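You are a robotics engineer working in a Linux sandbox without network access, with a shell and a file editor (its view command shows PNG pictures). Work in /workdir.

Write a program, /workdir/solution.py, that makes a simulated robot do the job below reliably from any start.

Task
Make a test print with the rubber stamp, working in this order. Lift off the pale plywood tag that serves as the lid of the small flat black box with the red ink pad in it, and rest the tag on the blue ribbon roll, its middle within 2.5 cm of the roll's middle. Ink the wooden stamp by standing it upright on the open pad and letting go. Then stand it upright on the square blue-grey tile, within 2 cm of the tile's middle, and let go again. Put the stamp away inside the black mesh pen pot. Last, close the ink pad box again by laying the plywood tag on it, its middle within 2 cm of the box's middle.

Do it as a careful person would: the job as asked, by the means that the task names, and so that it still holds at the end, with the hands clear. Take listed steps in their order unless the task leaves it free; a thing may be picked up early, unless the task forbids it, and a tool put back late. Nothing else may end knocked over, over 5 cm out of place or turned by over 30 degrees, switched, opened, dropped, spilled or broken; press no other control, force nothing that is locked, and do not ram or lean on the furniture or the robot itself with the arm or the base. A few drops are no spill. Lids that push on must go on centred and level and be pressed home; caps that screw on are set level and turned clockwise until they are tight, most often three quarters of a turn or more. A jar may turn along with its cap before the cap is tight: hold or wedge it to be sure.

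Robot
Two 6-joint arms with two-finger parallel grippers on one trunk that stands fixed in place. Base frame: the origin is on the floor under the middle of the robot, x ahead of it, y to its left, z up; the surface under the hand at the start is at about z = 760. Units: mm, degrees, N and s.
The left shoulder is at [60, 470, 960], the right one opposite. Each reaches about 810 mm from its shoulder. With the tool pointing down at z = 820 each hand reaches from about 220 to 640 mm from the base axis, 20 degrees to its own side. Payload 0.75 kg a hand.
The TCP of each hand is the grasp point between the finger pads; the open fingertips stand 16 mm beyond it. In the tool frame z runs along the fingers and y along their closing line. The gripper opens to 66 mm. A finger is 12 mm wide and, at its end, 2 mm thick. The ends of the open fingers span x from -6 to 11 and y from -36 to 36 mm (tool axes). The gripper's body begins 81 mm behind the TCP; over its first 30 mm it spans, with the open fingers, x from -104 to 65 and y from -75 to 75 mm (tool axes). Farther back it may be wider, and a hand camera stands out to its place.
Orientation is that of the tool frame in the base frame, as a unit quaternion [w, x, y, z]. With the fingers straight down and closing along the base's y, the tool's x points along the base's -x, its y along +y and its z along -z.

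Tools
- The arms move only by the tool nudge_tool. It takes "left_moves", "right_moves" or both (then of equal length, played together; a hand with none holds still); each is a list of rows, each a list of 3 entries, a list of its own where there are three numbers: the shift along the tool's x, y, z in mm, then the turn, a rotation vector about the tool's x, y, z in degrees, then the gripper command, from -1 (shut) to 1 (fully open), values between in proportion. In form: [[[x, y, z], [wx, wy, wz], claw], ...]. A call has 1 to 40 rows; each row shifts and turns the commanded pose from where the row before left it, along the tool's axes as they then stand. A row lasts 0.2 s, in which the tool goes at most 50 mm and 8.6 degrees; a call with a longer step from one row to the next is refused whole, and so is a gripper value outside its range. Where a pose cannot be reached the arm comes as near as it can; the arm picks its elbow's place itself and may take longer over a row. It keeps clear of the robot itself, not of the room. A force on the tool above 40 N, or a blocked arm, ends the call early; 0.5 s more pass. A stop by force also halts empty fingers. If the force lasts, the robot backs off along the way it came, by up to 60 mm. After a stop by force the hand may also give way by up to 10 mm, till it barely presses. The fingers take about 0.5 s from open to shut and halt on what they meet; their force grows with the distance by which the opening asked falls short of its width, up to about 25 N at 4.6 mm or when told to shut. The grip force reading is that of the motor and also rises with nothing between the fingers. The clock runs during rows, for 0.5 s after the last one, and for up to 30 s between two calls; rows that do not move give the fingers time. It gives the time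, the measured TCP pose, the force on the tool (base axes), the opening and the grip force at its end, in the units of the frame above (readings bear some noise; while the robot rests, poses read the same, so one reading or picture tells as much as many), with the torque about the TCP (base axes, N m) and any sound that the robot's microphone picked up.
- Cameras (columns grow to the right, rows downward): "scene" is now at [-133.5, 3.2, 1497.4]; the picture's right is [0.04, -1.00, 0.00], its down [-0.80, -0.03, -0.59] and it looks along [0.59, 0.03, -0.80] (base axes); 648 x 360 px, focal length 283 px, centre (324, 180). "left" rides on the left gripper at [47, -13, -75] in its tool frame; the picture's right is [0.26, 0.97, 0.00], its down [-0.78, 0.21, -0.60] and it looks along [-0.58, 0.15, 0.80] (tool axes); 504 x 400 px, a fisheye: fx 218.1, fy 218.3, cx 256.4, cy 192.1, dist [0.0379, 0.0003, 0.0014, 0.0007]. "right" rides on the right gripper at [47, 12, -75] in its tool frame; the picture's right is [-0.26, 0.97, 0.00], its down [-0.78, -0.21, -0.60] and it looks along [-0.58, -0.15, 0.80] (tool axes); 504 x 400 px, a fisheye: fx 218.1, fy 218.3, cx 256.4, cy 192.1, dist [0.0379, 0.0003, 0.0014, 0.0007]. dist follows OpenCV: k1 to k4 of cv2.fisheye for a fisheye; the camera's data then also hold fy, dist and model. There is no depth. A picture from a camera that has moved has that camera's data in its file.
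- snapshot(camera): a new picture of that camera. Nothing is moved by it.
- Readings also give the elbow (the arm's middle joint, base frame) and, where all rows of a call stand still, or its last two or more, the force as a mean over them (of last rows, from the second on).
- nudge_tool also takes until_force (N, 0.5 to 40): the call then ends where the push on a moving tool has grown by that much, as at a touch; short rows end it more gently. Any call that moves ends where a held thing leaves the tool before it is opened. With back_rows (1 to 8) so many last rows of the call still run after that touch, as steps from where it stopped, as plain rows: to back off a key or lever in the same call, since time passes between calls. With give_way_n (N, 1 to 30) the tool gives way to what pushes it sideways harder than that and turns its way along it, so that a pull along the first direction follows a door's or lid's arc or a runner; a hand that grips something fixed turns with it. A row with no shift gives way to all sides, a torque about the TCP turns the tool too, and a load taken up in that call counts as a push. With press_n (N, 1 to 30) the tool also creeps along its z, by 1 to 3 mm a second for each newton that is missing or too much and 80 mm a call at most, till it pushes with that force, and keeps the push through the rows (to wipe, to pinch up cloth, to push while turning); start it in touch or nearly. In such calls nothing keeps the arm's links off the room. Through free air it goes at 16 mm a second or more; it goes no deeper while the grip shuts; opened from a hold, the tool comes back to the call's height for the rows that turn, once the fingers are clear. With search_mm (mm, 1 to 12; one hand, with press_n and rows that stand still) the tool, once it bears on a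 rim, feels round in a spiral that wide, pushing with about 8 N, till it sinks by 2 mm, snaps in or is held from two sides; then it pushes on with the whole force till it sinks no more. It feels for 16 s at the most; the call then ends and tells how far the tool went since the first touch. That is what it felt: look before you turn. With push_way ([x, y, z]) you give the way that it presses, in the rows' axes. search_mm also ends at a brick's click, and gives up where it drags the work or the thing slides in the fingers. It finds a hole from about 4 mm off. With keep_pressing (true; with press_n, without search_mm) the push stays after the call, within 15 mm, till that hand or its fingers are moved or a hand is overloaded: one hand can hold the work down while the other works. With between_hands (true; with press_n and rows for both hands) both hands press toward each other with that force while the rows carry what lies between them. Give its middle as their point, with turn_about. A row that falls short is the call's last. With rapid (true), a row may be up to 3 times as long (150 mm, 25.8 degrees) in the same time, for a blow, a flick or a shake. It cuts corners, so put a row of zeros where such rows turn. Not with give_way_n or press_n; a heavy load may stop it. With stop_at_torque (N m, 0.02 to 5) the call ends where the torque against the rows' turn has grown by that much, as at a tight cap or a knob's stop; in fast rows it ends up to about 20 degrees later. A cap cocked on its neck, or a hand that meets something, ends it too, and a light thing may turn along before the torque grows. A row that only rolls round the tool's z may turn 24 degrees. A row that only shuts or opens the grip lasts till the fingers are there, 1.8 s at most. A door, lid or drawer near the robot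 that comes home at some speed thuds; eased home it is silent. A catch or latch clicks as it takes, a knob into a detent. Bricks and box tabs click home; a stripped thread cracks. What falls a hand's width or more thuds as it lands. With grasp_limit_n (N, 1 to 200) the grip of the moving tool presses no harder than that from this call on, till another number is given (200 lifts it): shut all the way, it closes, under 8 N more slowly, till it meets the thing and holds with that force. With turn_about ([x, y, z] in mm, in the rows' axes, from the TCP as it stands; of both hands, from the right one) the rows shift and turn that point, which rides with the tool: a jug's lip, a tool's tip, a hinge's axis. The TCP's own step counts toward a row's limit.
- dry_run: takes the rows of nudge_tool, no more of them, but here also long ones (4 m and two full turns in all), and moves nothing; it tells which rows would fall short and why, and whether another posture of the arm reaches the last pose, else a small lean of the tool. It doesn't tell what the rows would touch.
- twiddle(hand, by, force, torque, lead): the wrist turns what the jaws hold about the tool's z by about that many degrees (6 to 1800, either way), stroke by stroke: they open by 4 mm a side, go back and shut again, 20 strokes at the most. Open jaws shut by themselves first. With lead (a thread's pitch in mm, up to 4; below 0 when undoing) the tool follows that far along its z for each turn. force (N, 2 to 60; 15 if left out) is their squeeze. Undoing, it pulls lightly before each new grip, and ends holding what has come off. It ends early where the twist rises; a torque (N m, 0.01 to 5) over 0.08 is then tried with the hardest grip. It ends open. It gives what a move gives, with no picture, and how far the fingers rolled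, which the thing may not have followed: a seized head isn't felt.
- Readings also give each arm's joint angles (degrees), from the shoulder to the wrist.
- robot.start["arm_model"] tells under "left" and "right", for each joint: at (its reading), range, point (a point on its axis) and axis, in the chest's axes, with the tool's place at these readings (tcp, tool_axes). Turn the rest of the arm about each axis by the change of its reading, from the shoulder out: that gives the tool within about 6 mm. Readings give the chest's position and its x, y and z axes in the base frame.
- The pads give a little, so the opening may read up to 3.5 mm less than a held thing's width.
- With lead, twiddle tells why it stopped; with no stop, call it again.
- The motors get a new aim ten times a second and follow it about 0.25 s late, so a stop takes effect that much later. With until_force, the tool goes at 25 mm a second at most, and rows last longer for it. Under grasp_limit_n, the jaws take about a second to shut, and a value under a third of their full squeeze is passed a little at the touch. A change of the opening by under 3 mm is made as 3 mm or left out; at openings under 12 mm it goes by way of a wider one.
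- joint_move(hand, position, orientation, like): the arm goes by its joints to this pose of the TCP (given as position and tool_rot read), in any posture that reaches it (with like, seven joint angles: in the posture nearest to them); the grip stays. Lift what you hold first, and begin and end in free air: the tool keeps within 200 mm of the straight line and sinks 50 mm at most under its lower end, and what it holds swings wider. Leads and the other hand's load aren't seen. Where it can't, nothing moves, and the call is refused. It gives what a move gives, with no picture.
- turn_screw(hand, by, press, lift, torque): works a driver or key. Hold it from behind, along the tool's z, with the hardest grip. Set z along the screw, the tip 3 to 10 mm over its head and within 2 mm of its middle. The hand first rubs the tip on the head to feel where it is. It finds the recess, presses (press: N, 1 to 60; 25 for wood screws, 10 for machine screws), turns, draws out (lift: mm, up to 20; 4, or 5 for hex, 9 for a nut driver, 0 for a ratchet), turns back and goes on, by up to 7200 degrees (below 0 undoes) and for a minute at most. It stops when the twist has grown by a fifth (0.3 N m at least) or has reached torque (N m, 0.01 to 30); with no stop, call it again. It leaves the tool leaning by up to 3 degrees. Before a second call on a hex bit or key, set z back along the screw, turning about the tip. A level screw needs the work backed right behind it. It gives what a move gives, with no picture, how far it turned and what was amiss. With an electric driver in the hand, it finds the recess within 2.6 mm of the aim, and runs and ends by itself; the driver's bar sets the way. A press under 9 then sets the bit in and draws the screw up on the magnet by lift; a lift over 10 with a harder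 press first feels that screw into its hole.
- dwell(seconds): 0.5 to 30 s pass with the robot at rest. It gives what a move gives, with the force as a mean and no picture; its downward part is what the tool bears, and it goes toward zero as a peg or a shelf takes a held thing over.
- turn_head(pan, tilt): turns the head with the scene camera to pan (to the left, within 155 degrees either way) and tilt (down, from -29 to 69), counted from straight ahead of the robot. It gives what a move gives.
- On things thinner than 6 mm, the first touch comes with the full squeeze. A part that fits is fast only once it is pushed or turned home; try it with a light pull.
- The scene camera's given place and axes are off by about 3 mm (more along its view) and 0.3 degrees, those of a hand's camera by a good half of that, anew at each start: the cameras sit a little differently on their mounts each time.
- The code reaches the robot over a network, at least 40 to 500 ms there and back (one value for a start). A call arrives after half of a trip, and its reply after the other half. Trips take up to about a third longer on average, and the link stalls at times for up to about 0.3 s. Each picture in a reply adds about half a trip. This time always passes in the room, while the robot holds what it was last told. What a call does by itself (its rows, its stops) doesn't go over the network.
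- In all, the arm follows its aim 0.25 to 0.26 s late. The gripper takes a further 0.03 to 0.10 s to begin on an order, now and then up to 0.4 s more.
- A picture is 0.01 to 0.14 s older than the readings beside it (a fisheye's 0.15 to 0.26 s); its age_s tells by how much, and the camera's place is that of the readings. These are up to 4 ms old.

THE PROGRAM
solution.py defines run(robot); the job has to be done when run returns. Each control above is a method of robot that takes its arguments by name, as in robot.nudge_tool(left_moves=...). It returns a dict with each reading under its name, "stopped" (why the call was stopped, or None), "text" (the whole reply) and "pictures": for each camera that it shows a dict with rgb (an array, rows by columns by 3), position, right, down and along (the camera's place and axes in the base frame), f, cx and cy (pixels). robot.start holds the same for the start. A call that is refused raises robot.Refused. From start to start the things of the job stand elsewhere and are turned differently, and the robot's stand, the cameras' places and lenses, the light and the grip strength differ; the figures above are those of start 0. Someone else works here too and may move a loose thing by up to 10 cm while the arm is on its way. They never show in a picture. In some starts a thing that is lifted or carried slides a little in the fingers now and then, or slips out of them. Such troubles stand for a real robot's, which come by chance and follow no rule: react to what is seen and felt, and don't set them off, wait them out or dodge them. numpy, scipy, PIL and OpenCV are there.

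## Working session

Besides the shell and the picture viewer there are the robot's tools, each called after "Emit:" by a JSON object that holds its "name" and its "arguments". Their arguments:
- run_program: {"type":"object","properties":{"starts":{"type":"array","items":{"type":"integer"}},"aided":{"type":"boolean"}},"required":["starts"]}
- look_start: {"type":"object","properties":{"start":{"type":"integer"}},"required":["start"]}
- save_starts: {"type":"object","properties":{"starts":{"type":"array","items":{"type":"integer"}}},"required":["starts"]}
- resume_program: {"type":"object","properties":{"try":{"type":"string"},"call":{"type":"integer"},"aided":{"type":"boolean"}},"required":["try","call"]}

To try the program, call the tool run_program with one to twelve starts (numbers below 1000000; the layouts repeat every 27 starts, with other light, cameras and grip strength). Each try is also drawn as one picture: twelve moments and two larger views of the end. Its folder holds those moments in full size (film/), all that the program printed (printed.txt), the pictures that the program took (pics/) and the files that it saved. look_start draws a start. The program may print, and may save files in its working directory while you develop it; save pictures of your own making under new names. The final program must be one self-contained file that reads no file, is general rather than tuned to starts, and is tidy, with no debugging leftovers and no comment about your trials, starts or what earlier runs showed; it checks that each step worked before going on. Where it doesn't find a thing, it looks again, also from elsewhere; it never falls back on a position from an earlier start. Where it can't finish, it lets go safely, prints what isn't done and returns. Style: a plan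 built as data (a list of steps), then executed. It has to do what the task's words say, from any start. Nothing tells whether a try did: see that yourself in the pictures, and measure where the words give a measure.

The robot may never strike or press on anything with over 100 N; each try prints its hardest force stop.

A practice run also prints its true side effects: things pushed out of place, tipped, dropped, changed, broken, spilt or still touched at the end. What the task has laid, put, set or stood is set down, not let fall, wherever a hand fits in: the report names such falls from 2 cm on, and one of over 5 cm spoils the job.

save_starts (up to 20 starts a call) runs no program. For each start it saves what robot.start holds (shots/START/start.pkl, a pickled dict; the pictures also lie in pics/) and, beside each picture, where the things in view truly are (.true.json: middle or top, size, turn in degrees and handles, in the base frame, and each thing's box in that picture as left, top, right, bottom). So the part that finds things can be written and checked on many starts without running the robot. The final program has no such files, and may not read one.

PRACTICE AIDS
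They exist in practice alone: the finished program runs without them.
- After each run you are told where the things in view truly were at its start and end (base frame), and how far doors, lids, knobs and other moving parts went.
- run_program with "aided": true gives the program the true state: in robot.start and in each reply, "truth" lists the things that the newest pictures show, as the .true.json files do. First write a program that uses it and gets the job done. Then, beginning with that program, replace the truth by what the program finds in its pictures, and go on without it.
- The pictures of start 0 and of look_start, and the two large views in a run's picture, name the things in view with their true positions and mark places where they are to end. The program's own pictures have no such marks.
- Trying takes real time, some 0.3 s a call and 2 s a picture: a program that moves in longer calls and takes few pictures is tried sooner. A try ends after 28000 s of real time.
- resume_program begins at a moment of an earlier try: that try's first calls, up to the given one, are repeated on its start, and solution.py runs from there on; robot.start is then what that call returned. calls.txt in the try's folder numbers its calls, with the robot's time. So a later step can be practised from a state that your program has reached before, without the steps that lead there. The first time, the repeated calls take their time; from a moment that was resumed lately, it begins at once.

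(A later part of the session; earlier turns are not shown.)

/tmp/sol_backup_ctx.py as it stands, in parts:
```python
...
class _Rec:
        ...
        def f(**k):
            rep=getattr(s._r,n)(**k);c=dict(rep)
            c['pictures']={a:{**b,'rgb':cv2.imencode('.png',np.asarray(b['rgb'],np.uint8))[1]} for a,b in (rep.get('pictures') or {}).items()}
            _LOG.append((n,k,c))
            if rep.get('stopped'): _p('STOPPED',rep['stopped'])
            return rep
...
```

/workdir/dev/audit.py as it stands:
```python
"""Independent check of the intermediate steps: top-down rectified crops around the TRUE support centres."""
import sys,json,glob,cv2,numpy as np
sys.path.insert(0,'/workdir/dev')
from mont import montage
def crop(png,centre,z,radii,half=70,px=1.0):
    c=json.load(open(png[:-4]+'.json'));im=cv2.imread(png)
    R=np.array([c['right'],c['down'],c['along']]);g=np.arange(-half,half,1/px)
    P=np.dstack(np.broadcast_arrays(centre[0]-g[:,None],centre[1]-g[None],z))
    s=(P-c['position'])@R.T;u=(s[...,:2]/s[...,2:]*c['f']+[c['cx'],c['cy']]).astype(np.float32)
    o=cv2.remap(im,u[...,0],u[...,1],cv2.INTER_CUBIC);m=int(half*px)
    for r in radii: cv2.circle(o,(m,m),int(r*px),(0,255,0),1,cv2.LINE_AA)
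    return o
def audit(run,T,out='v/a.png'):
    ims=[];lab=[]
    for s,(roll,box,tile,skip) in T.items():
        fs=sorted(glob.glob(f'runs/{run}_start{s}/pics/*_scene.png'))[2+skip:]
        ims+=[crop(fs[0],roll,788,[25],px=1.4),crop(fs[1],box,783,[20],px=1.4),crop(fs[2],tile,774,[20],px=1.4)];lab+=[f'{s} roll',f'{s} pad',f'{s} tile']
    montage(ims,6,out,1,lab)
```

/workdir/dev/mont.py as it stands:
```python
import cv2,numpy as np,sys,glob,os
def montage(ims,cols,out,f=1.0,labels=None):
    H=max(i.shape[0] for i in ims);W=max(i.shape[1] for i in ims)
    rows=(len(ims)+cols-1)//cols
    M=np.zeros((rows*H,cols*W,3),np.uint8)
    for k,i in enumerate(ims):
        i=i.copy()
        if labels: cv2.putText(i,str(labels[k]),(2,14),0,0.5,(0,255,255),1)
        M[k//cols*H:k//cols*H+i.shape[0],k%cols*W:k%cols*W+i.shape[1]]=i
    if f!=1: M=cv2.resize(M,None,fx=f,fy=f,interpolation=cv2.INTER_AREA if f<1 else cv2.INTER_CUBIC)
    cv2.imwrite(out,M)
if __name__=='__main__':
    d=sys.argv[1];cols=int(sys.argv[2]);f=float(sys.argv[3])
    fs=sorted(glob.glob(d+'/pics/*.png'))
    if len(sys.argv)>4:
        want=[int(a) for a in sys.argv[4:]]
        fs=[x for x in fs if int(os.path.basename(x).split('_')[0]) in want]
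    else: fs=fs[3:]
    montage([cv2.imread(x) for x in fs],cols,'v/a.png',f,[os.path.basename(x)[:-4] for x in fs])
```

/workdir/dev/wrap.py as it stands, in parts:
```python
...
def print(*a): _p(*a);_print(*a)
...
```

Emit:
{"name": "run_program", "arguments": {"starts": [450,451,452,453,454,455,456,457,458,459,460,461], "aided": false}}

```text
start 450: the program ran to its end; ended at 281 s after 275 calls; force stops 0; side effects: none; picture: runs/038_start450/film.png
truly, at the start (base frame, mm): plywood gift tag middle [430.0, 0.0, 776.0], turned 0.0 degrees; ribbon roll middle [301.0, 67.0, 772.0], turned -12.0 degrees; rubber stamp middle [363.0, -166.0, 792.0], turned -90.0 degrees; ink pad middle [430.0, 0.0, 767.0], turned 0.0 degrees; drip tile middle [461.0, -168.0, 763.0], turned 38.0 degrees; pen pot middle [377.0, 277.0, 809.0], turned -172.0 degrees; ribbon end middle [326.0, 79.0, 773.0], its own corners [[329.0, 61.0, 760.0], [318.0, 96.0, 760.0], [317.0, 95.0, 785.0], [329.0, 61.0, 785.0]], 15% lying open; ribbon offcut middle [576.0, -249.0, 761.0], its own corners [[560.0, -239.0, 762.0], [565.0, -258.0, 762.0], [590.0, -253.0, 761.0], [588.0, -245.0, 761.0]], 100% lying open; sponge middle [545.0, -330.0, 776.0]; ribbon flower middle [618.0, 194.0, 775.0], turned -90.0 degrees; flower heart middle [526.0, 429.0, 766.0], turned -7.0 degrees; flower heart middle [566.0, 398.0, 766.0], turned 0.0 degrees
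truly, at the end (base frame, mm): plywood gift tag middle [427.0, 9.0, 776.0], turned -3.0 degrees; ribbon roll middle [301.0, 67.0, 772.0], turned -12.0 degrees; rubber stamp middle [376.0, 278.0, 796.0], turned 25.0 degrees; ink pad middle [425.0, 10.0, 767.0], turned -3.0 degrees; drip tile middle [461.0, -168.0, 763.0], turned 38.0 degrees; pen pot middle [374.0, 278.0, 809.0], turned -173.0 degrees; flower heart middle [526.0, 429.0, 766.0], turned -7.0 degrees; sponge middle [545.0, -330.0, 776.0]; flower heart middle [566.0, 398.0, 766.0], turned 0.0 degrees; finished flower middle [621.0, 585.0, 868.0], turned -90.0 degrees; ribbon end middle [326.0, 79.0, 773.0], its own corners [[329.0, 61.0, 760.0], [318.0, 96.0, 760.0], [317.0, 96.0, 785.0], [329.0, 61.0, 785.0]], 17% lying open; hot glue stick middle [658.0, -345.0, 767.0], turned 0.0 degrees; hot glue stick middle [672.0, -345.0, 767.0], turned 0.0 degrees
truly, parts that move: lamp head turns from 0 (shut) to 55 (open) degrees: 0 at the start, 0 to 0 on the way, 0 at the end
Done: lift the tag off the box and rest it on the ribbon roll
Done: ink the stamp by standing it on the pad
Done: stand the stamp on the tile
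Done: put the stamp into the pen pot
Done: close the box with the tag

start 451: the program ran to its end; ended at 281 s after 277 calls; force stops 0; side effects: none; picture: runs/038_start451/film.png
truly, at the start (base frame, mm): plywood gift tag middle [430.0, 0.0, 776.0], turned 0.0 degrees; ribbon roll middle [322.0, 58.0, 772.0], turned -73.0 degrees; rubber stamp middle [338.0, -57.0, 792.0], turned -90.0 degrees; ink pad middle [430.0, 0.0, 767.0], turned 0.0 degrees; drip tile middle [391.0, -260.0, 763.0], turned 53.0 degrees; pen pot middle [441.0, 184.0, 809.0], turned 47.0 degrees; ribbon end middle [345.0, 42.0, 773.0], its own corners [[331.0, 30.0, 760.0], [355.0, 57.0, 760.0], [355.0, 58.0, 785.0], [331.0, 30.0, 785.0]], 17% lying open; ribbon offcut middle [576.0, -249.0, 761.0], its own corners [[560.0, -239.0, 762.0], [565.0, -258.0, 762.0], [590.0, -253.0, 761.0], [588.0, -245.0, 761.0]], 100% lying open; sponge middle [545.0, -330.0, 776.0]; ribbon flower middle [618.0, 194.0, 775.0], turned -90.0 degrees; ribbon petal middle [675.0, 111.0, 762.0], its own corners [[674.0, 123.0, 761.0], [667.0, 105.0, 762.0], [679.0, 103.0, 761.0], [684.0, 116.0, 761.0]], 100% lying open
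truly, at the end (base frame, mm): plywood gift tag middle [430.0, 1.0, 776.0], turned -3.0 degrees; ribbon roll middle [322.0, 58.0, 772.0], turned -73.0 degrees; rubber stamp middle [441.0, 186.0, 796.0], turned 23.0 degrees; ink pad middle [429.0, -1.0, 767.0], turned -1.0 degrees; drip tile middle [392.0, -260.0, 763.0], turned 53.0 degrees; pen pot middle [439.0, 185.0, 809.0], turned 47.0 degrees; flower heart middle [526.0, 429.0, 766.0], turned -7.0 degrees; sponge middle [545.0, -330.0, 776.0]; flower heart middle [566.0, 398.0, 766.0], turned 0.0 degrees; glued petal middle [636.0, 585.0, 967.0], its own corners [[633.0, 577.0, 959.0], [639.0, 577.0, 979.0], [638.0, 593.0, 979.0], [633.0, 593.0, 959.0]], 38% lying open; ribbon end middle [345.0, 42.0, 773.0], its own corners [[331.0, 30.0, 760.0], [355.0, 57.0, 760.0], [355.0, 58.0, 785.0], [331.0, 30.0, 785.0]], 17% lying open; hot glue stick middle [658.0, -345.0, 767.0], turned 0.0 degrees; hot glue stick middle [672.0, -345.0, 767.0], turned 0.0 degrees
Done: lift the tag off the box and rest it on the ribbon roll
Done: ink the stamp by standing it on the pad
Done: stand the stamp on the tile
Done: put the stamp into the pen pot
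Done: close the box with the tag

start 452: the program ran to its end; ended at 379 s after 273 calls; force stops 0; side effects: none; picture: runs/038_start452/film.png
truly, at the start (base frame, mm): plywood gift tag middle [430.0, 0.0, 776.0], turned 0.0 degrees; ribbon roll middle [273.0, 117.0, 772.0], turned 146.0 degrees; rubber stamp middle [331.0, -84.0, 792.0], turned -90.0 degrees; ink pad middle [430.0, 0.0, 767.0], turned 0.0 degrees; drip tile middle [360.0, -177.0, 763.0], turned 179.0 degrees; pen pot middle [378.0, 203.0, 809.0], turned -169.0 degrees; ribbon end middle [245.0, 115.0, 773.0], its own corners [[249.0, 133.0, 760.0], [247.0, 96.0, 760.0], [248.0, 96.0, 785.0], [249.0, 133.0, 785.0]], 15% lying open; ribbon offcut middle [576.0, -249.0, 761.0], its own corners [[560.0, -239.0, 762.0], [565.0, -258.0, 762.0], [590.0, -253.0, 761.0], [588.0, -245.0, 761.0]], 100% lying open; sponge middle [545.0, -330.0, 776.0]; flower heart middle [526.0, 429.0, 766.0], turned -7.0 degrees
truly, at the end (base frame, mm): plywood gift tag middle [430.0, 5.0, 776.0], turned -4.0 degrees; ribbon roll middle [273.0, 117.0, 772.0], turned 146.0 degrees; rubber stamp middle [374.0, 204.0, 796.0], turned 20.0 degrees; ink pad middle [429.0, 4.0, 767.0], turned -2.0 degrees; drip tile middle [359.0, -177.0, 763.0], turned 179.0 degrees; pen pot middle [377.0, 205.0, 809.0], turned -168.0 degrees; flower heart middle [526.0, 429.0, 766.0], turned -7.0 degrees; sponge middle [545.0, -330.0, 776.0]; flower heart middle [566.0, 398.0, 766.0], turned 0.0 degrees; ribbon end middle [245.0, 115.0, 773.0], its own corners [[249.0, 133.0, 760.0], [247.0, 96.0, 760.0], [247.0, 96.0, 785.0], [249.0, 133.0, 785.0]], 15% lying open; finished flower middle [621.0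, 585.0, 868.0], turned -90.0 degrees; glue gun plug middle [570.0, -650.0, 803.0], turned -90.0 degrees; hot glue stick middle [658.0, -345.0, 767.0], turned 0.0 degrees; hot glue stick middle [672.0, -345.0, 767.0], turned 0.0 degrees
Done: lift the tag off the box and rest it on the ribbon roll
Done: ink the stamp by standing it on the pad
Done: stand the stamp on the tile
Done: put the stamp into the pen pot
Done: close the box with the tag

start 453: the program ran to its end; ended at 278 s after 273 calls; force stops 0; side effects: none; picture: runs/038_start453/film.png
truly, at the start (base frame, mm): plywood gift tag middle [430.0, 50.0, 776.0], turned 0.0 degrees; ribbon roll middle [279.0, 50.0, 772.0], turned -21.0 degrees; rubber stamp middle [364.0, -124.0, 792.0], turned -90.0 degrees; ink pad middle [430.0, 50.0, 767.0], turned 0.0 degrees; drip tile middle [558.0, 0.0, 763.0], turned -101.0 degrees; pen pot middle [359.0, 270.0, 809.0], turned 145.0 degrees; ribbon end middle [306.0, 58.0, 773.0], its own corners [[306.0, 40.0, 760.0], [300.0, 76.0, 760.0], [299.0, 76.0, 785.0], [306.0, 40.0, 785.0]], 16% lying open; ribbon offcut middle [576.0, -199.0, 761.0], its own corners [[560.0, -189.0, 762.0], [565.0, -208.0, 762.0], [590.0, -203.0, 761.0], [588.0, -195.0, 761.0]], 100% lying open; sponge middle [545.0, -280.0, 776.0]
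truly, at the end (base frame, mm): plywood gift tag middle [429.0, 50.0, 776.0], turned 0.0 degrees; ribbon roll middle [279.0, 50.0, 772.0], turned -20.0 degrees; rubber stamp middle [362.0, 268.0, 796.0], turned 32.0 degrees; ink pad middle [429.0, 49.0, 767.0], turned -1.0 degrees; drip tile middle [559.0, 0.0, 763.0], turned -101.0 degrees; pen pot middle [358.0, 270.0, 809.0], turned 145.0 degrees; flower heart middle [526.0, 479.0, 766.0], turned -7.0 degrees; sponge middle [545.0, -280.0, 776.0]; flower heart middle [566.0, 448.0, 766.0], turned 0.0 degrees; ribbon end middle [306.0, 58.0, 773.0], its own corners [[306.0, 40.0, 760.0], [300.0, 76.0, 760.0], [299.0, 76.0, 785.0], [306.0, 40.0, 785.0]], 17% lying open; glued petal middle [636.0, 635.0, 967.0], its own corners [[633.0, 627.0, 959.0], [639.0, 627.0, 979.0], [638.0, 643.0, 979.0], [633.0, 643.0, 959.0]], 38% lying open; glued petal middle [645.0, 631.0, 956.0], its own corners [[637.0, 624.0, 950.0], [652.0, 622.0, 965.0], [654.0, 638.0, 966.0], [640.0, 640.0, 950.0]], 78% lying open; glued petal middle [634.0, 657.0, 955.0], its own corners [[636.0, 647.0, 951.0], [645.0, 660.0, 965.0], [632.0, 669.0, 964.0], [623.0, 657.0, 950.0]], 78% lying open; hot glue stick middle [658.0, -295.0, 767.0], turned 0.0 degrees; ribbon flower middle [618.0, 244.0, 775.0], turned -90.0 degrees
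Done: lift the tag off the box and rest it on the ribbon roll
Done: ink the stamp by standing it on the pad
Done: stand the stamp on the tile
Done: put the stamp into the pen pot
Done: close the box with the tag

start 454: the program ran to its end; ended at 288 s after 269 calls; force stops 0; side effects: none; picture: runs/038_start454/film.png
truly, at the start (base frame, mm): plywood gift tag middle [430.0, -50.0, 776.0], turned 0.0 degrees; ribbon roll middle [259.0, -30.0, 772.0], turned -26.0 degrees; rubber stamp middle [345.0, -117.0, 792.0], turned -90.0 degrees; ink pad middle [430.0, -50.0, 767.0], turned 0.0 degrees; drip tile middle [355.0, -252.0, 763.0], turned -103.0 degrees; pen pot middle [415.0, 78.0, 809.0], turned -49.0 degrees
truly, at the end (base frame, mm): plywood gift tag middle [430.0, -50.0, 776.0], turned 1.0 degrees; ribbon roll middle [259.0, -30.0, 772.0], turned -26.0 degrees; rubber stamp middle [415.0, 84.0, 796.0], turned -179.0 degrees; ink pad middle [431.0, -50.0, 767.0], turned 1.0 degrees; drip tile middle [354.0, -251.0, 763.0], turned -103.0 degrees; pen pot middle [413.0, 79.0, 809.0], turned -49.0 degrees; sponge middle [545.0, -380.0, 776.0]; flower heart middle [526.0, 379.0, 766.0], turned -7.0 degrees; glued petal middle [615.0, 516.0, 966.0], its own corners [[607.0, 519.0, 958.0], [606.0, 513.0, 978.0], [623.0, 512.0, 979.0], [624.0, 518.0, 959.0]], 40% lying open; finished flower middle [621.0, 535.0, 868.0], turned -90.0 degrees; glued petal middle [636.0, 535.0, 967.0], its own corners [[633.0, 527.0, 959.0], [639.0, 527.0, 979.0], [638.0, 543.0, 979.0], [633.0, 543.0, 959.0]], 38% lying open; flower heart middle [566.0, 348.0, 766.0], turned 0.0 degrees; ribbon offcut middle [576.0, -299.0, 761.0], its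 own corners [[560.0, -289.0, 762.0], [565.0, -308.0, 762.0], [590.0, -303.0, 761.0], [588.0, -295.0, 761.0]], 100% lying open; hot glue stick middle [658.0, -395.0, 767.0], turned 0.0 degrees; hot glue stick middle [672.0, -395.0, 767.0], turned 0.0 degrees; glue gun plug middle [570.0, -700.0, 803.0], turned -90.0 degrees
truly, parts that move: lamp head turns from 0 (shut) to 55 (open) degrees: 0 at the start, 0 to 0 on the way, 0 at the end
Done: lift the tag off the box and rest it on the ribbon roll
Done: ink the stamp by standing it on the pad
Done: stand the stamp on the tile
Done: put the stamp into the pen pot
Done: close the box with the tag

start 455: the program ran to its end; ended at 382 s after 271 calls; force stops 0; side effects: none; picture: runs/038_start455/film.png
truly, at the start (base frame, mm): plywood gift tag middle [430.0, -50.0, 776.0], turned 0.0 degrees; ribbon roll middle [332.0, -81.0, 772.0], turned 148.0 degrees; rubber stamp middle [250.0, -186.0, 792.0], turned -90.0 degrees; ink pad middle [430.0, -50.0, 767.0], turned 0.0 degrees; drip tile middle [465.0, -234.0, 763.0], turned 81.0 degrees; pen pot middle [417.0, 64.0, 809.0], turned 164.0 degrees; ribbon end middle [304.0, -84.0, 773.0], its own corners [[307.0, -65.0, 760.0], [307.0, -102.0, 760.0], [307.0, -102.0, 785.0], [307.0, -65.0, 785.0]], 17% lying open; ribbon offcut middle [576.0, -298.0, 761.0], its own corners [[560.0, -288.0, 762.0], [566.0, -308.0, 762.0], [590.0, -303.0, 761.0], [588.0, -295.0, 761.0]], 100% lying open; sponge middle [545.0, -380.0, 776.0]; hot glue stick middle [658.0, -395.0, 767.0], turned 0.0 degrees
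truly, at the end (base frame, mm): plywood gift tag middle [427.0, -51.0, 776.0], turned 1.0 degrees; ribbon roll middle [332.0, -81.0, 772.0], turned 148.0 degrees; rubber stamp middle [415.0, 69.0, 796.0], turned 3.0 degrees; ink pad middle [428.0, -52.0, 767.0], turned 1.0 degrees; drip tile middle [465.0, -234.0, 763.0], turned 81.0 degrees; pen pot middle [414.0, 68.0, 809.0], turned 163.0 degrees; flower heart middle [526.0, 379.0, 766.0], turned -7.0 degrees; sponge middle [545.0, -380.0, 776.0]; glued petal middle [615.0, 516.0, 966.0], its own corners [[607.0, 519.0, 958.0], [606.0, 513.0, 978.0], [623.0, 512.0, 979.0], [624.0, 518.0, 959.0]], 40% lying open; finished flower middle [621.0, 535.0, 868.0], turned -90.0 degrees; glued petal middle [636.0, 535.0, 967.0], its own corners [[633.0, 527.0, 959.0], [639.0, 527.0, 979.0], [638.0, 543.0, 979.0], [633.0, 543.0, 959.0]], 38% lying open; flower heart middle [566.0, 348.0, 766.0], turned 0.0 degrees; ribbon offcut middle [576.0, -298.0, 761.0], its own corners [[560.0, -288.0, 762.0], [566.0, -308.0, 762.0], [590.0, -303.0, 761.0], [588.0, -295.0, 761.0]], 100% lying open; ribbon end middle [304.0, -84.0, 773.0], its own corners [[307.0, -65.0, 760.0], [306.0, -102.0, 760.0], [307.0, -102.0, 785.0], [307.0, -65.0, 785.0]], 17% lying open; hot glue stick middle [658.0, -395.0, 767.0], turned 0.0 degrees; hot glue stick middle [672.0, -395.0, 767.0], turned 0.0 degrees
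Done: lift the tag off the box and rest it on the ribbon roll
Done: ink the stamp by standing it on the pad
Done: stand the stamp on the tile
Done: put the stamp into the pen pot
Done: close the box with the tag

start 456: the program ran to its end; ended at 270 s after 277 calls; force stops 0; side effects: none; picture: runs/038_start456/film.png
truly, at the start (base frame, mm): plywood gift tag middle [430.0, 0.0, 776.0], turned 0.0 degrees; ribbon roll middle [282.0, -29.0, 772.0], turned -158.0 degrees; rubber stamp middle [381.0, -211.0, 792.0], turned -90.0 degrees; ink pad middle [430.0, 0.0, 767.0], turned 0.0 degrees; drip tile middle [463.0, -221.0, 763.0], turned 6.0 degrees; pen pot middle [356.0, 272.0, 809.0], turned -12.0 degrees; ribbon end middle [268.0, -53.0, 773.0], its own corners [[255.0, -40.0, 760.0], [284.0, -62.0, 760.0], [285.0, -62.0, 785.0], [255.0, -40.0, 785.0]], 17% lying open; ribbon flower middle [618.0, 194.0, 775.0], turned -90.0 degrees; flower heart middle [526.0, 429.0, 766.0], turned -7.0 degrees; flower heart middle [566.0, 398.0, 766.0], turned 0.0 degrees
truly, at the end (base frame, mm): plywood gift tag middle [432.0, 5.0, 776.0], turned -4.0 degrees; ribbon roll middle [281.0, -28.0, 772.0], turned -158.0 degrees; rubber stamp middle [352.0, 273.0, 796.0], turned 30.0 degrees; ink pad middle [430.0, 4.0, 767.0], turned -2.0 degrees; drip tile middle [463.0, -221.0, 763.0], turned 6.0 degrees; pen pot middle [355.0, 274.0, 809.0], turned -11.0 degrees; flower heart middle [526.0, 429.0, 766.0], turned -7.0 degrees; sponge middle [545.0, -330.0, 776.0]; flower heart middle [566.0, 398.0, 766.0], turned 0.0 degrees; finished flower middle [621.0, 585.0, 868.0], turned -90.0 degrees; ribbon end middle [268.0, -53.0, 773.0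], its own corners [[255.0, -39.0, 760.0], [284.0, -61.0, 760.0], [284.0, -61.0, 785.0], [255.0, -39.0, 785.0]], 18% lying open; hot glue stick middle [658.0, -345.0, 767.0], turned 0.0 degrees; hot glue stick middle [672.0, -345.0, 767.0], turned 0.0 degrees
Done: lift the tag off the box and rest it on the ribbon roll
Done: ink the stamp by standing it on the pad
Done: stand the stamp on the tile
Done: put the stamp into the pen pot
Done: close the box with the tag

start 457: the program ran to its end; ended at 278 s after 274 calls; force stops 0; side effects: none; picture: runs/038_start457/film.png
truly, at the start (base frame, mm): plywood gift tag middle [430.0, 50.0, 776.0], turned 0.0 degrees; ribbon roll middle [363.0, 137.0, 772.0], turned 162.0 degrees; rubber stamp middle [301.0, -54.0, 792.0], turned -90.0 degrees; ink pad middle [430.0, 50.0, 767.0], turned 0.0 degrees; drip tile middle [461.0, -152.0, 763.0], turned -146.0 degrees; pen pot middle [423.0, 259.0, 809.0], turned -136.0 degrees; ribbon end middle [337.0, 127.0, 773.0], its own corners [[335.0, 146.0, 760.0], [344.0, 110.0, 760.0], [344.0, 110.0, 785.0], [335.0, 146.0, 785.0]], 17% lying open
truly, at the end (base frame, mm): plywood gift tag middle [429.0, 52.0, 776.0], turned -2.0 degrees; ribbon roll middle [363.0, 137.0, 772.0], turned 162.0 degrees; rubber stamp middle [421.0, 256.0, 796.0], turned 45.0 degrees; ink pad middle [430.0, 56.0, 767.0], turned -2.0 degrees; drip tile middle [461.0, -152.0, 763.0], turned -146.0 degrees; pen pot middle [422.0, 260.0, 809.0], turned -136.0 degrees; flower heart middle [526.0, 479.0, 766.0], turned -7.0 degrees; sponge middle [545.0, -280.0, 776.0]; flower heart middle [566.0, 448.0, 766.0], turned 0.0 degrees; ribbon end middle [337.0,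 127.0, 773.0], its own corners [[335.0, 146.0, 760.0], [344.0, 110.0, 760.0], [344.0, 110.0, 785.0], [335.0, 146.0, 785.0]], 17% lying open; ribbon flower middle [618.0, 244.0, 775.0], turned -90.0 degrees; hot glue stick middle [672.0, -295.0, 767.0], turned 0.0 degrees
Done: lift the tag off the box and rest it on the ribbon roll
Done: ink the stamp by standing it on the pad
Done: stand the stamp on the tile
Done: put the stamp into the pen pot
Done: close the box with the tag

start 458: the program ran to its end; ended at 263 s after 267 calls; force stops 0; side effects: none; picture: runs/038_start458/film.png
truly, at the start (base frame, mm): plywood gift tag middle [430.0, 50.0, 776.0], turned 0.0 degrees; ribbon roll middle [299.0, 70.0, 772.0], turned 23.0 degrees; rubber stamp middle [278.0, -62.0, 792.0], turned -90.0 degrees; ink pad middle [430.0, 50.0, 767.0], turned 0.0 degrees; drip tile middle [419.0, -71.0, 763.0], turned -68.0 degrees; pen pot middle [407.0, 165.0, 809.0], turned -12.0 degrees; sponge middle [545.0, -280.0, 776.0]; ribbon offcut middle [576.0, -199.0, 761.0], its own corners [[560.0, -189.0, 762.0], [565.0, -208.0, 762.0], [590.0, -203.0, 761.0], [588.0, -195.0, 761.0]], 100% lying open
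truly, at the end (base frame, mm): plywood gift tag middle [430.0, 52.0, 776.0], turned -2.0 degrees; ribbon roll middle [299.0, 70.0, 772.0], turned 23.0 degrees; rubber stamp middle [403.0, 167.0, 796.0], turned 26.0 degrees; ink pad middle [430.0, 52.0, 767.0], turned -2.0 degrees; drip tile middle [420.0, -71.0, 763.0], turned -67.0 degrees; pen pot middle [404.0, 169.0, 809.0], turned -11.0 degrees; flower heart middle [526.0, 479.0, 766.0], turned -7.0 degrees; sponge middle [545.0, -280.0, 776.0]; flower heart middle [566.0, 448.0, 766.0], turned 0.0 degrees; ribbon end middle [313.0, 94.0, 773.0], its own corners [[326.0, 81.0, 760.0], [296.0, 103.0, 760.0], [296.0, 103.0, 785.0], [326.0, 81.0, 785.0]], 17% lying open; hot glue stick middle [658.0, -295.0, 767.0], turned 0.0 degrees
truly, parts that move: lamp head turns from 0 (shut) to 55 (open) degrees: 0 at the start, 0 to 0 on the way, 0 at the end
Done: lift the tag off the box and rest it on the ribbon roll
Done: ink the stamp by standing it on the pad
Done: stand the stamp on the tile
Done: put the stamp into the pen pot
Done: close the box with the tag

start 459: the program ran to its end; ended at 271 s after 275 calls; force stops 0; side effects: none; picture: runs/038_start459/film.png
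truly, at the start (base frame, mm): plywood gift tag middle [430.0, -100.0, 776.0], turned 0.0 degrees; ribbon roll middle [288.0, 43.0, 772.0], turned 159.0 degrees; rubber stamp middle [397.0, -252.0, 792.0], turned -90.0 degrees; ink pad middle [430.0, -100.0, 767.0], turned 0.0 degrees; drip tile middle [493.0, -249.0, 763.0], turned -180.0 degrees; pen pot middle [300.0, 149.0, 809.0], turned -162.0 degrees; ribbon end middle [261.0, 35.0, 773.0], its own corners [[261.0, 53.0, 760.0], [267.0, 17.0, 760.0], [268.0, 17.0, 785.0], [261.0, 53.0, 785.0]], 18% lying open; flower heart middle [526.0, 329.0, 766.0], turned -7.0 degrees; ribbon flower middle [618.0, 94.0, 775.0], turned -90.0 degrees
truly, at the end (base frame, mm): plywood gift tag middle [428.0, -104.0, 776.0], turned 3.0 degrees; ribbon roll middle [288.0, 43.0, 772.0], turned 159.0 degrees; rubber stamp middle [296.0, 150.0, 796.0], turned 35.0 degrees; ink pad middle [429.0, -106.0, 767.0], turned 2.0 degrees; drip tile middle [493.0, -249.0, 763.0], turned -180.0 degrees; pen pot middle [299.0, 150.0, 809.0], turned -162.0 degrees; glued petal middle [597.0, 485.0, 965.0], its own corners [[600.0, 493.0, 958.0], [593.0, 493.0, 977.0], [593.0, 477.0, 977.0], [600.0, 477.0, 958.0]], 44% lying open; glued petal middle [605.0, 511.0, 954.0], its own corners [[615.0, 508.0, 949.0], [608.0, 523.0, 962.0], [593.0, 516.0, 962.0], [600.0, 501.0, 949.0]], 83% lying open; sponge middle [545.0, -430.0, 776.0]; flower heart middle [526.0, 329.0, 766.0], turned -7.0 degrees; finished flower middle [621.0, 485.0, 868.0], turned -90.0 degrees; glued petal middle [636.0, 485.0, 967.0], its own corners [[633.0, 477.0, 959.0], [639.0, 477.0, 979.0], [638.0, 493.0, 979.0], [633.0, 493.0, 959.0]], 38% lying open; ribbon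 offcut middle [576.0, -348.0, 761.0], its own corners [[560.0, -338.0, 762.0], [566.0, -358.0, 762.0], [590.0, -353.0, 761.0], [588.0, -345.0, 761.0]], 100% lying open; flower heart middle [566.0, 298.0, 766.0], turned 0.0 degrees; ribbon end middle [261.0, 35.0, 773.0], its own corners [[261.0, 53.0, 760.0], [267.0, 17.0, 760.0], [268.0, 17.0, 785.0], [261.0, 53.0, 785.0]], 18% lying open; hot glue stick middle [658.0, -445.0, 767.0], turned 0.0 degrees
Done: lift the tag off the box and rest it on the ribbon roll
Done: ink the stamp by standing it on the pad
Done: stand the stamp on the tile
Done: put the stamp into the pen pot
Done: close the box with the tag

start 460: the program ran to its end; ended at 269 s after 273 calls; force stops 0; side effects: none; picture: runs/038_start460/film.png
truly, at the start (base frame, mm): plywood gift tag middle [430.0, -50.0, 776.0], turned 0.0 degrees; ribbon roll middle [260.0, 37.0, 772.0], turned -167.0 degrees; rubber stamp middle [273.0, -156.0, 792.0], turned -90.0 degrees; ink pad middle [430.0, -50.0, 767.0], turned 0.0 degrees; drip tile middle [410.0, -278.0, 763.0], turned 90.0 degrees; pen pot middle [422.0, 104.0, 809.0], turned -2.0 degrees; sponge middle [545.0, -380.0, 776.0]; ribbon offcut middle [576.0, -298.0, 761.0], its own corners [[560.0, -288.0, 762.0], [566.0, -308.0, 762.0], [590.0, -303.0, 761.0], [588.0, -295.0, 761.0]], 100% lying open; ribbon end middle [242.0, 15.0, 773.0], its own corners [[232.0, 31.0, 760.0], [257.0, 4.0, 760.0], [257.0, 4.0, 785.0], [232.0, 31.0, 785.0]], 18% lying open; hot glue stick middle [658.0, -395.0, 767.0], turned 0.0 degrees; hot glue stick middle [672.0, -395.0, 767.0], turned 0.0 degrees; glue stick tray middle [680.0, -395.0, 768.0], turned -90.0 degrees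; hot glue stick middle [686.0, -395.0, 767.0], turned 0.0 degrees; hot glue stick middle [700.0, -395.0, 767.0], turned 0.0 degrees
truly, at the end (base frame, mm): plywood gift tag middle [430.0, -52.0, 776.0], turned 3.0 degrees; ribbon roll middle [260.0, 37.0, 772.0], turned -167.0 degrees; rubber stamp middle [417.0, 110.0, 796.0], turned -141.0 degrees; ink pad middle [430.0, -52.0, 767.0], turned 1.0 degrees; drip tile middle [411.0, -279.0, 763.0], turned 90.0 degrees; pen pot middle [422.0, 104.0, 809.0], turned -2.0 degrees; flower heart middle [526.0, 379.0, 766.0], turned -7.0 degrees; sponge middle [545.0, -380.0, 776.0]; finished flower middle [621.0, 535.0, 868.0], turned -90.0 degrees; glued petal middle [636.0, 535.0, 967.0], its own corners [[633.0, 527.0, 959.0], [639.0, 527.0, 979.0], [638.0, 543.0, 979.0], [633.0, 543.0, 959.0]], 38% lying open; flower heart middle [566.0, 348.0, 766.0], turned 0.0 degrees; hot glue stick middle [658.0, -395.0, 767.0], turned 0.0 degrees; hot glue stick middle [672.0, -395.0, 767.0], turned 0.0 degrees
Done: lift the tag off the box and rest it on the ribbon roll
Done: ink the stamp by standing it on the pad
Done: stand the stamp on the tile
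Done: put the stamp into the pen pot
Done: close the box with the tag

start 461: the program ran to its end; ended at 268 s after 267 calls; force stops 0; side effects: none; picture: runs/038_start461/film.png
truly, at the start (base frame, mm): plywood gift tag middle [430.0, -50.0, 776.0], turned 0.0 degrees; ribbon roll middle [292.0, -52.0, 772.0], turned -92.0 degrees; rubber stamp middle [378.0, -117.0, 792.0], turned -90.0 degrees; ink pad middle [430.0, -50.0, 767.0], turned 0.0 degrees; drip tile middle [558.0, -222.0, 763.0], turned 142.0 degrees; pen pot middle [376.0, 104.0, 809.0], turned -48.0 degrees; ribbon end middle [309.0, -74.0, 773.0], its own corners [[291.0, -81.0, 760.0], [323.0, -63.0, 760.0], [323.0, -62.0, 785.0], [291.0, -81.0, 785.0]], 15% lying open; ribbon offcut middle [576.0, -299.0, 761.0], its own corners [[560.0, -289.0, 762.0], [565.0, -308.0, 762.0], [590.0, -303.0, 761.0], [588.0, -295.0, 761.0]], 100% lying open; sponge middle [545.0, -380.0, 776.0]
truly, at the end (base frame, mm): plywood gift tag middle [429.0, -53.0, 776.0], turned 2.0 degrees; ribbon roll middle [292.0, -52.0, 772.0], turned -91.0 degrees; rubber stamp middle [370.0, 106.0, 796.0], turned -112.0 degrees; ink pad middle [429.0, -53.0, 767.0], turned 1.0 degrees; drip tile middle [558.0, -222.0, 763.0], turned 142.0 degrees; pen pot middle [375.0, 105.0, 809.0], turned -48.0 degrees; flower heart middle [526.0, 379.0, 766.0], turned -7.0 degrees; sponge middle [545.0, -380.0, 776.0]; finished flower middle [621.0, 535.0, 868.0], turned -90.0 degrees; glued petal middle [636.0, 535.0, 967.0], its own corners [[633.0, 527.0, 959.0], [639.0, 527.0, 979.0], [638.0, 543.0, 979.0], [633.0, 543.0, 959.0]], 38% lying open; flower heart middle [566.0, 348.0, 766.0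], turned 0.0 degrees; ribbon offcut middle [576.0, -299.0, 761.0], its own corners [[560.0, -289.0, 762.0], [565.0, -308.0, 762.0], [590.0, -303.0, 761.0], [588.0, -295.0, 761.0]], 100% lying open; ribbon end middle [309.0, -74.0, 773.0], its own corners [[291.0, -81.0, 760.0], [323.0, -63.0, 760.0], [323.0, -63.0, 785.0], [291.0, -81.0, 785.0]], 17% lying open; ribbon offcut middle [611.0, 444.0, 761.0], its own corners [[615.0, 461.0, 762.0], [602.0, 453.0, 762.0], [610.0, 429.0, 761.0], [616.0, 432.0, 761.0]], 100% lying open; hot glue stick middle [658.0, -395.0, 767.0], turned 0.0 degrees
truly, parts that move: lamp head turns from 0 (shut) to 55 (open) degrees: 0 at the start, 0 to 0 on the way, 0 at the end
Done: lift the tag off the box and rest it on the ribbon roll
Done: ink the stamp by standing it on the pad
Done: stand the stamp on the tile
Done: put the stamp into the pen pot
Done: close the box with the tag
```

```bash
cd /workdir && python - <<'E'
import sys,glob,cv2,os
sys.path.insert(0,'dev')
from audit import *
T={450:((301,67),(430,0),(461,-168)),451:((322,58),(430,0),(391,-260)),452:((273,117),(430,0),(360,-177)),453:((279,50),(430,50),(558,0)),
454:((259,-30),(430,-50),(355,-252)),455:((332,-81),(430,-50),(465,-234)),456:((282,-29),(430,0),(463,-221)),457:((363,137),(430,50),(461,-152)),
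458:((299,70),(430,50),(419,-71)),459:((288,43),(430,-100),(493,-249)),460:((260,37),(430,-50),(410,-278)),461:((292,-52),(430,-50),(558,-222))}
ims=[];lab=[]
for s,(roll,box,tile) in T.items():
    al=sorted(glob.glob(f'runs/038_start{s}/pics/*.png'));sc=[i for i,f in enumerate(al) if f.endswith('scene.png')]
    fs=[al[i] for i in sc[2:]];print(s,len(sc),end=' | ')
    ims+=[crop(fs[0],roll,788,[25],px=1.1),crop(fs[1],box,783,[20],px=1.1),crop(fs[2],tile,774,[20],px=1.1),cv2.resize(cv2.imread(al[sc[-2]-1])[20:240,150:370],(154,154),interpolation=cv2.INTER_AREA)]
    lab+=[f'{s} roll','pad','tile','pot']
montage(ims,8,'v/a.png',1,lab)
E
cmp solution.py runs/038_start461/solution.py && echo "solution.py is the tested file"
```

```text
450 8 | 451 8 | 452 8 | 453 8 | 454 8 | 455 8 | 456 8 | 457 8 | 458 8 | 459 8 | 460 8 | 461 8 | solution.py is the tested file
```

View /workdir/v/a.png

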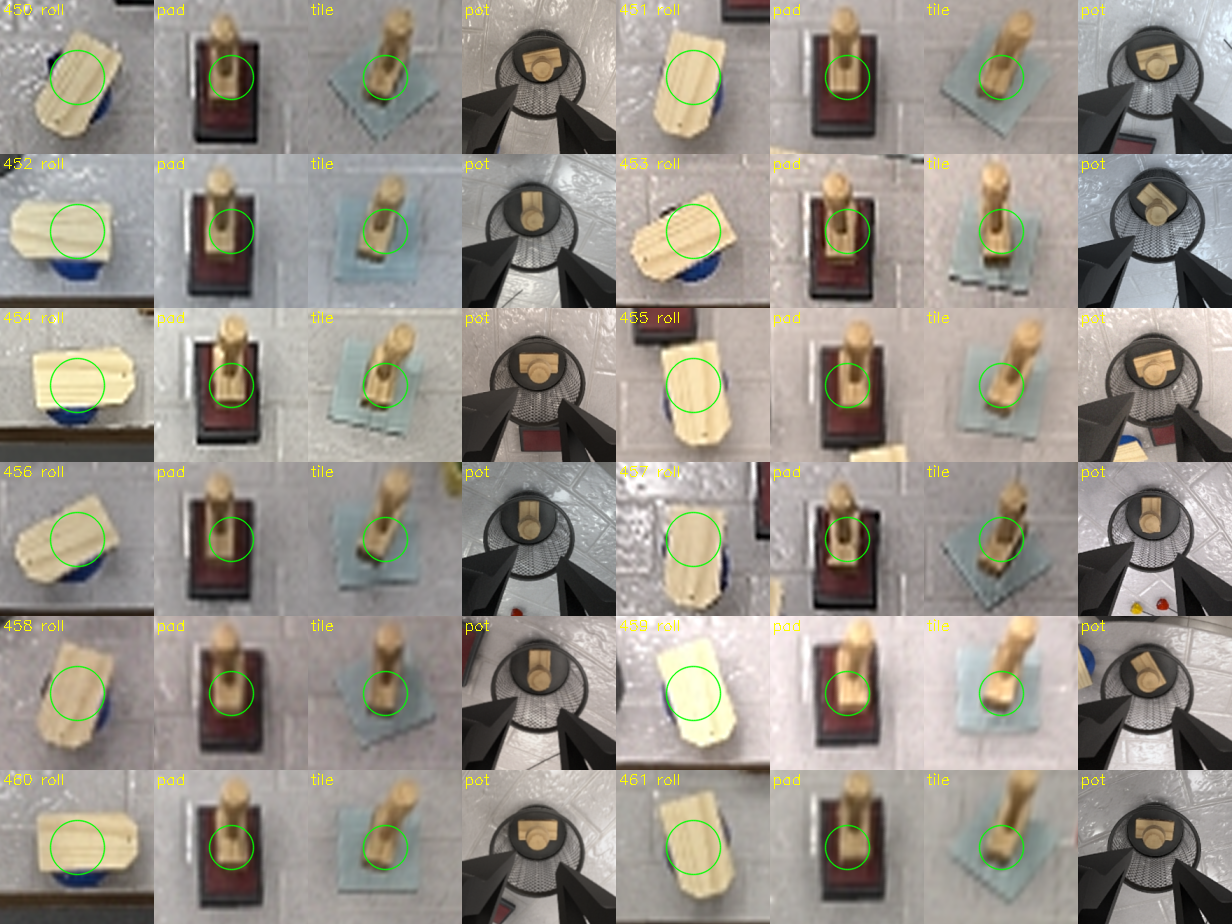

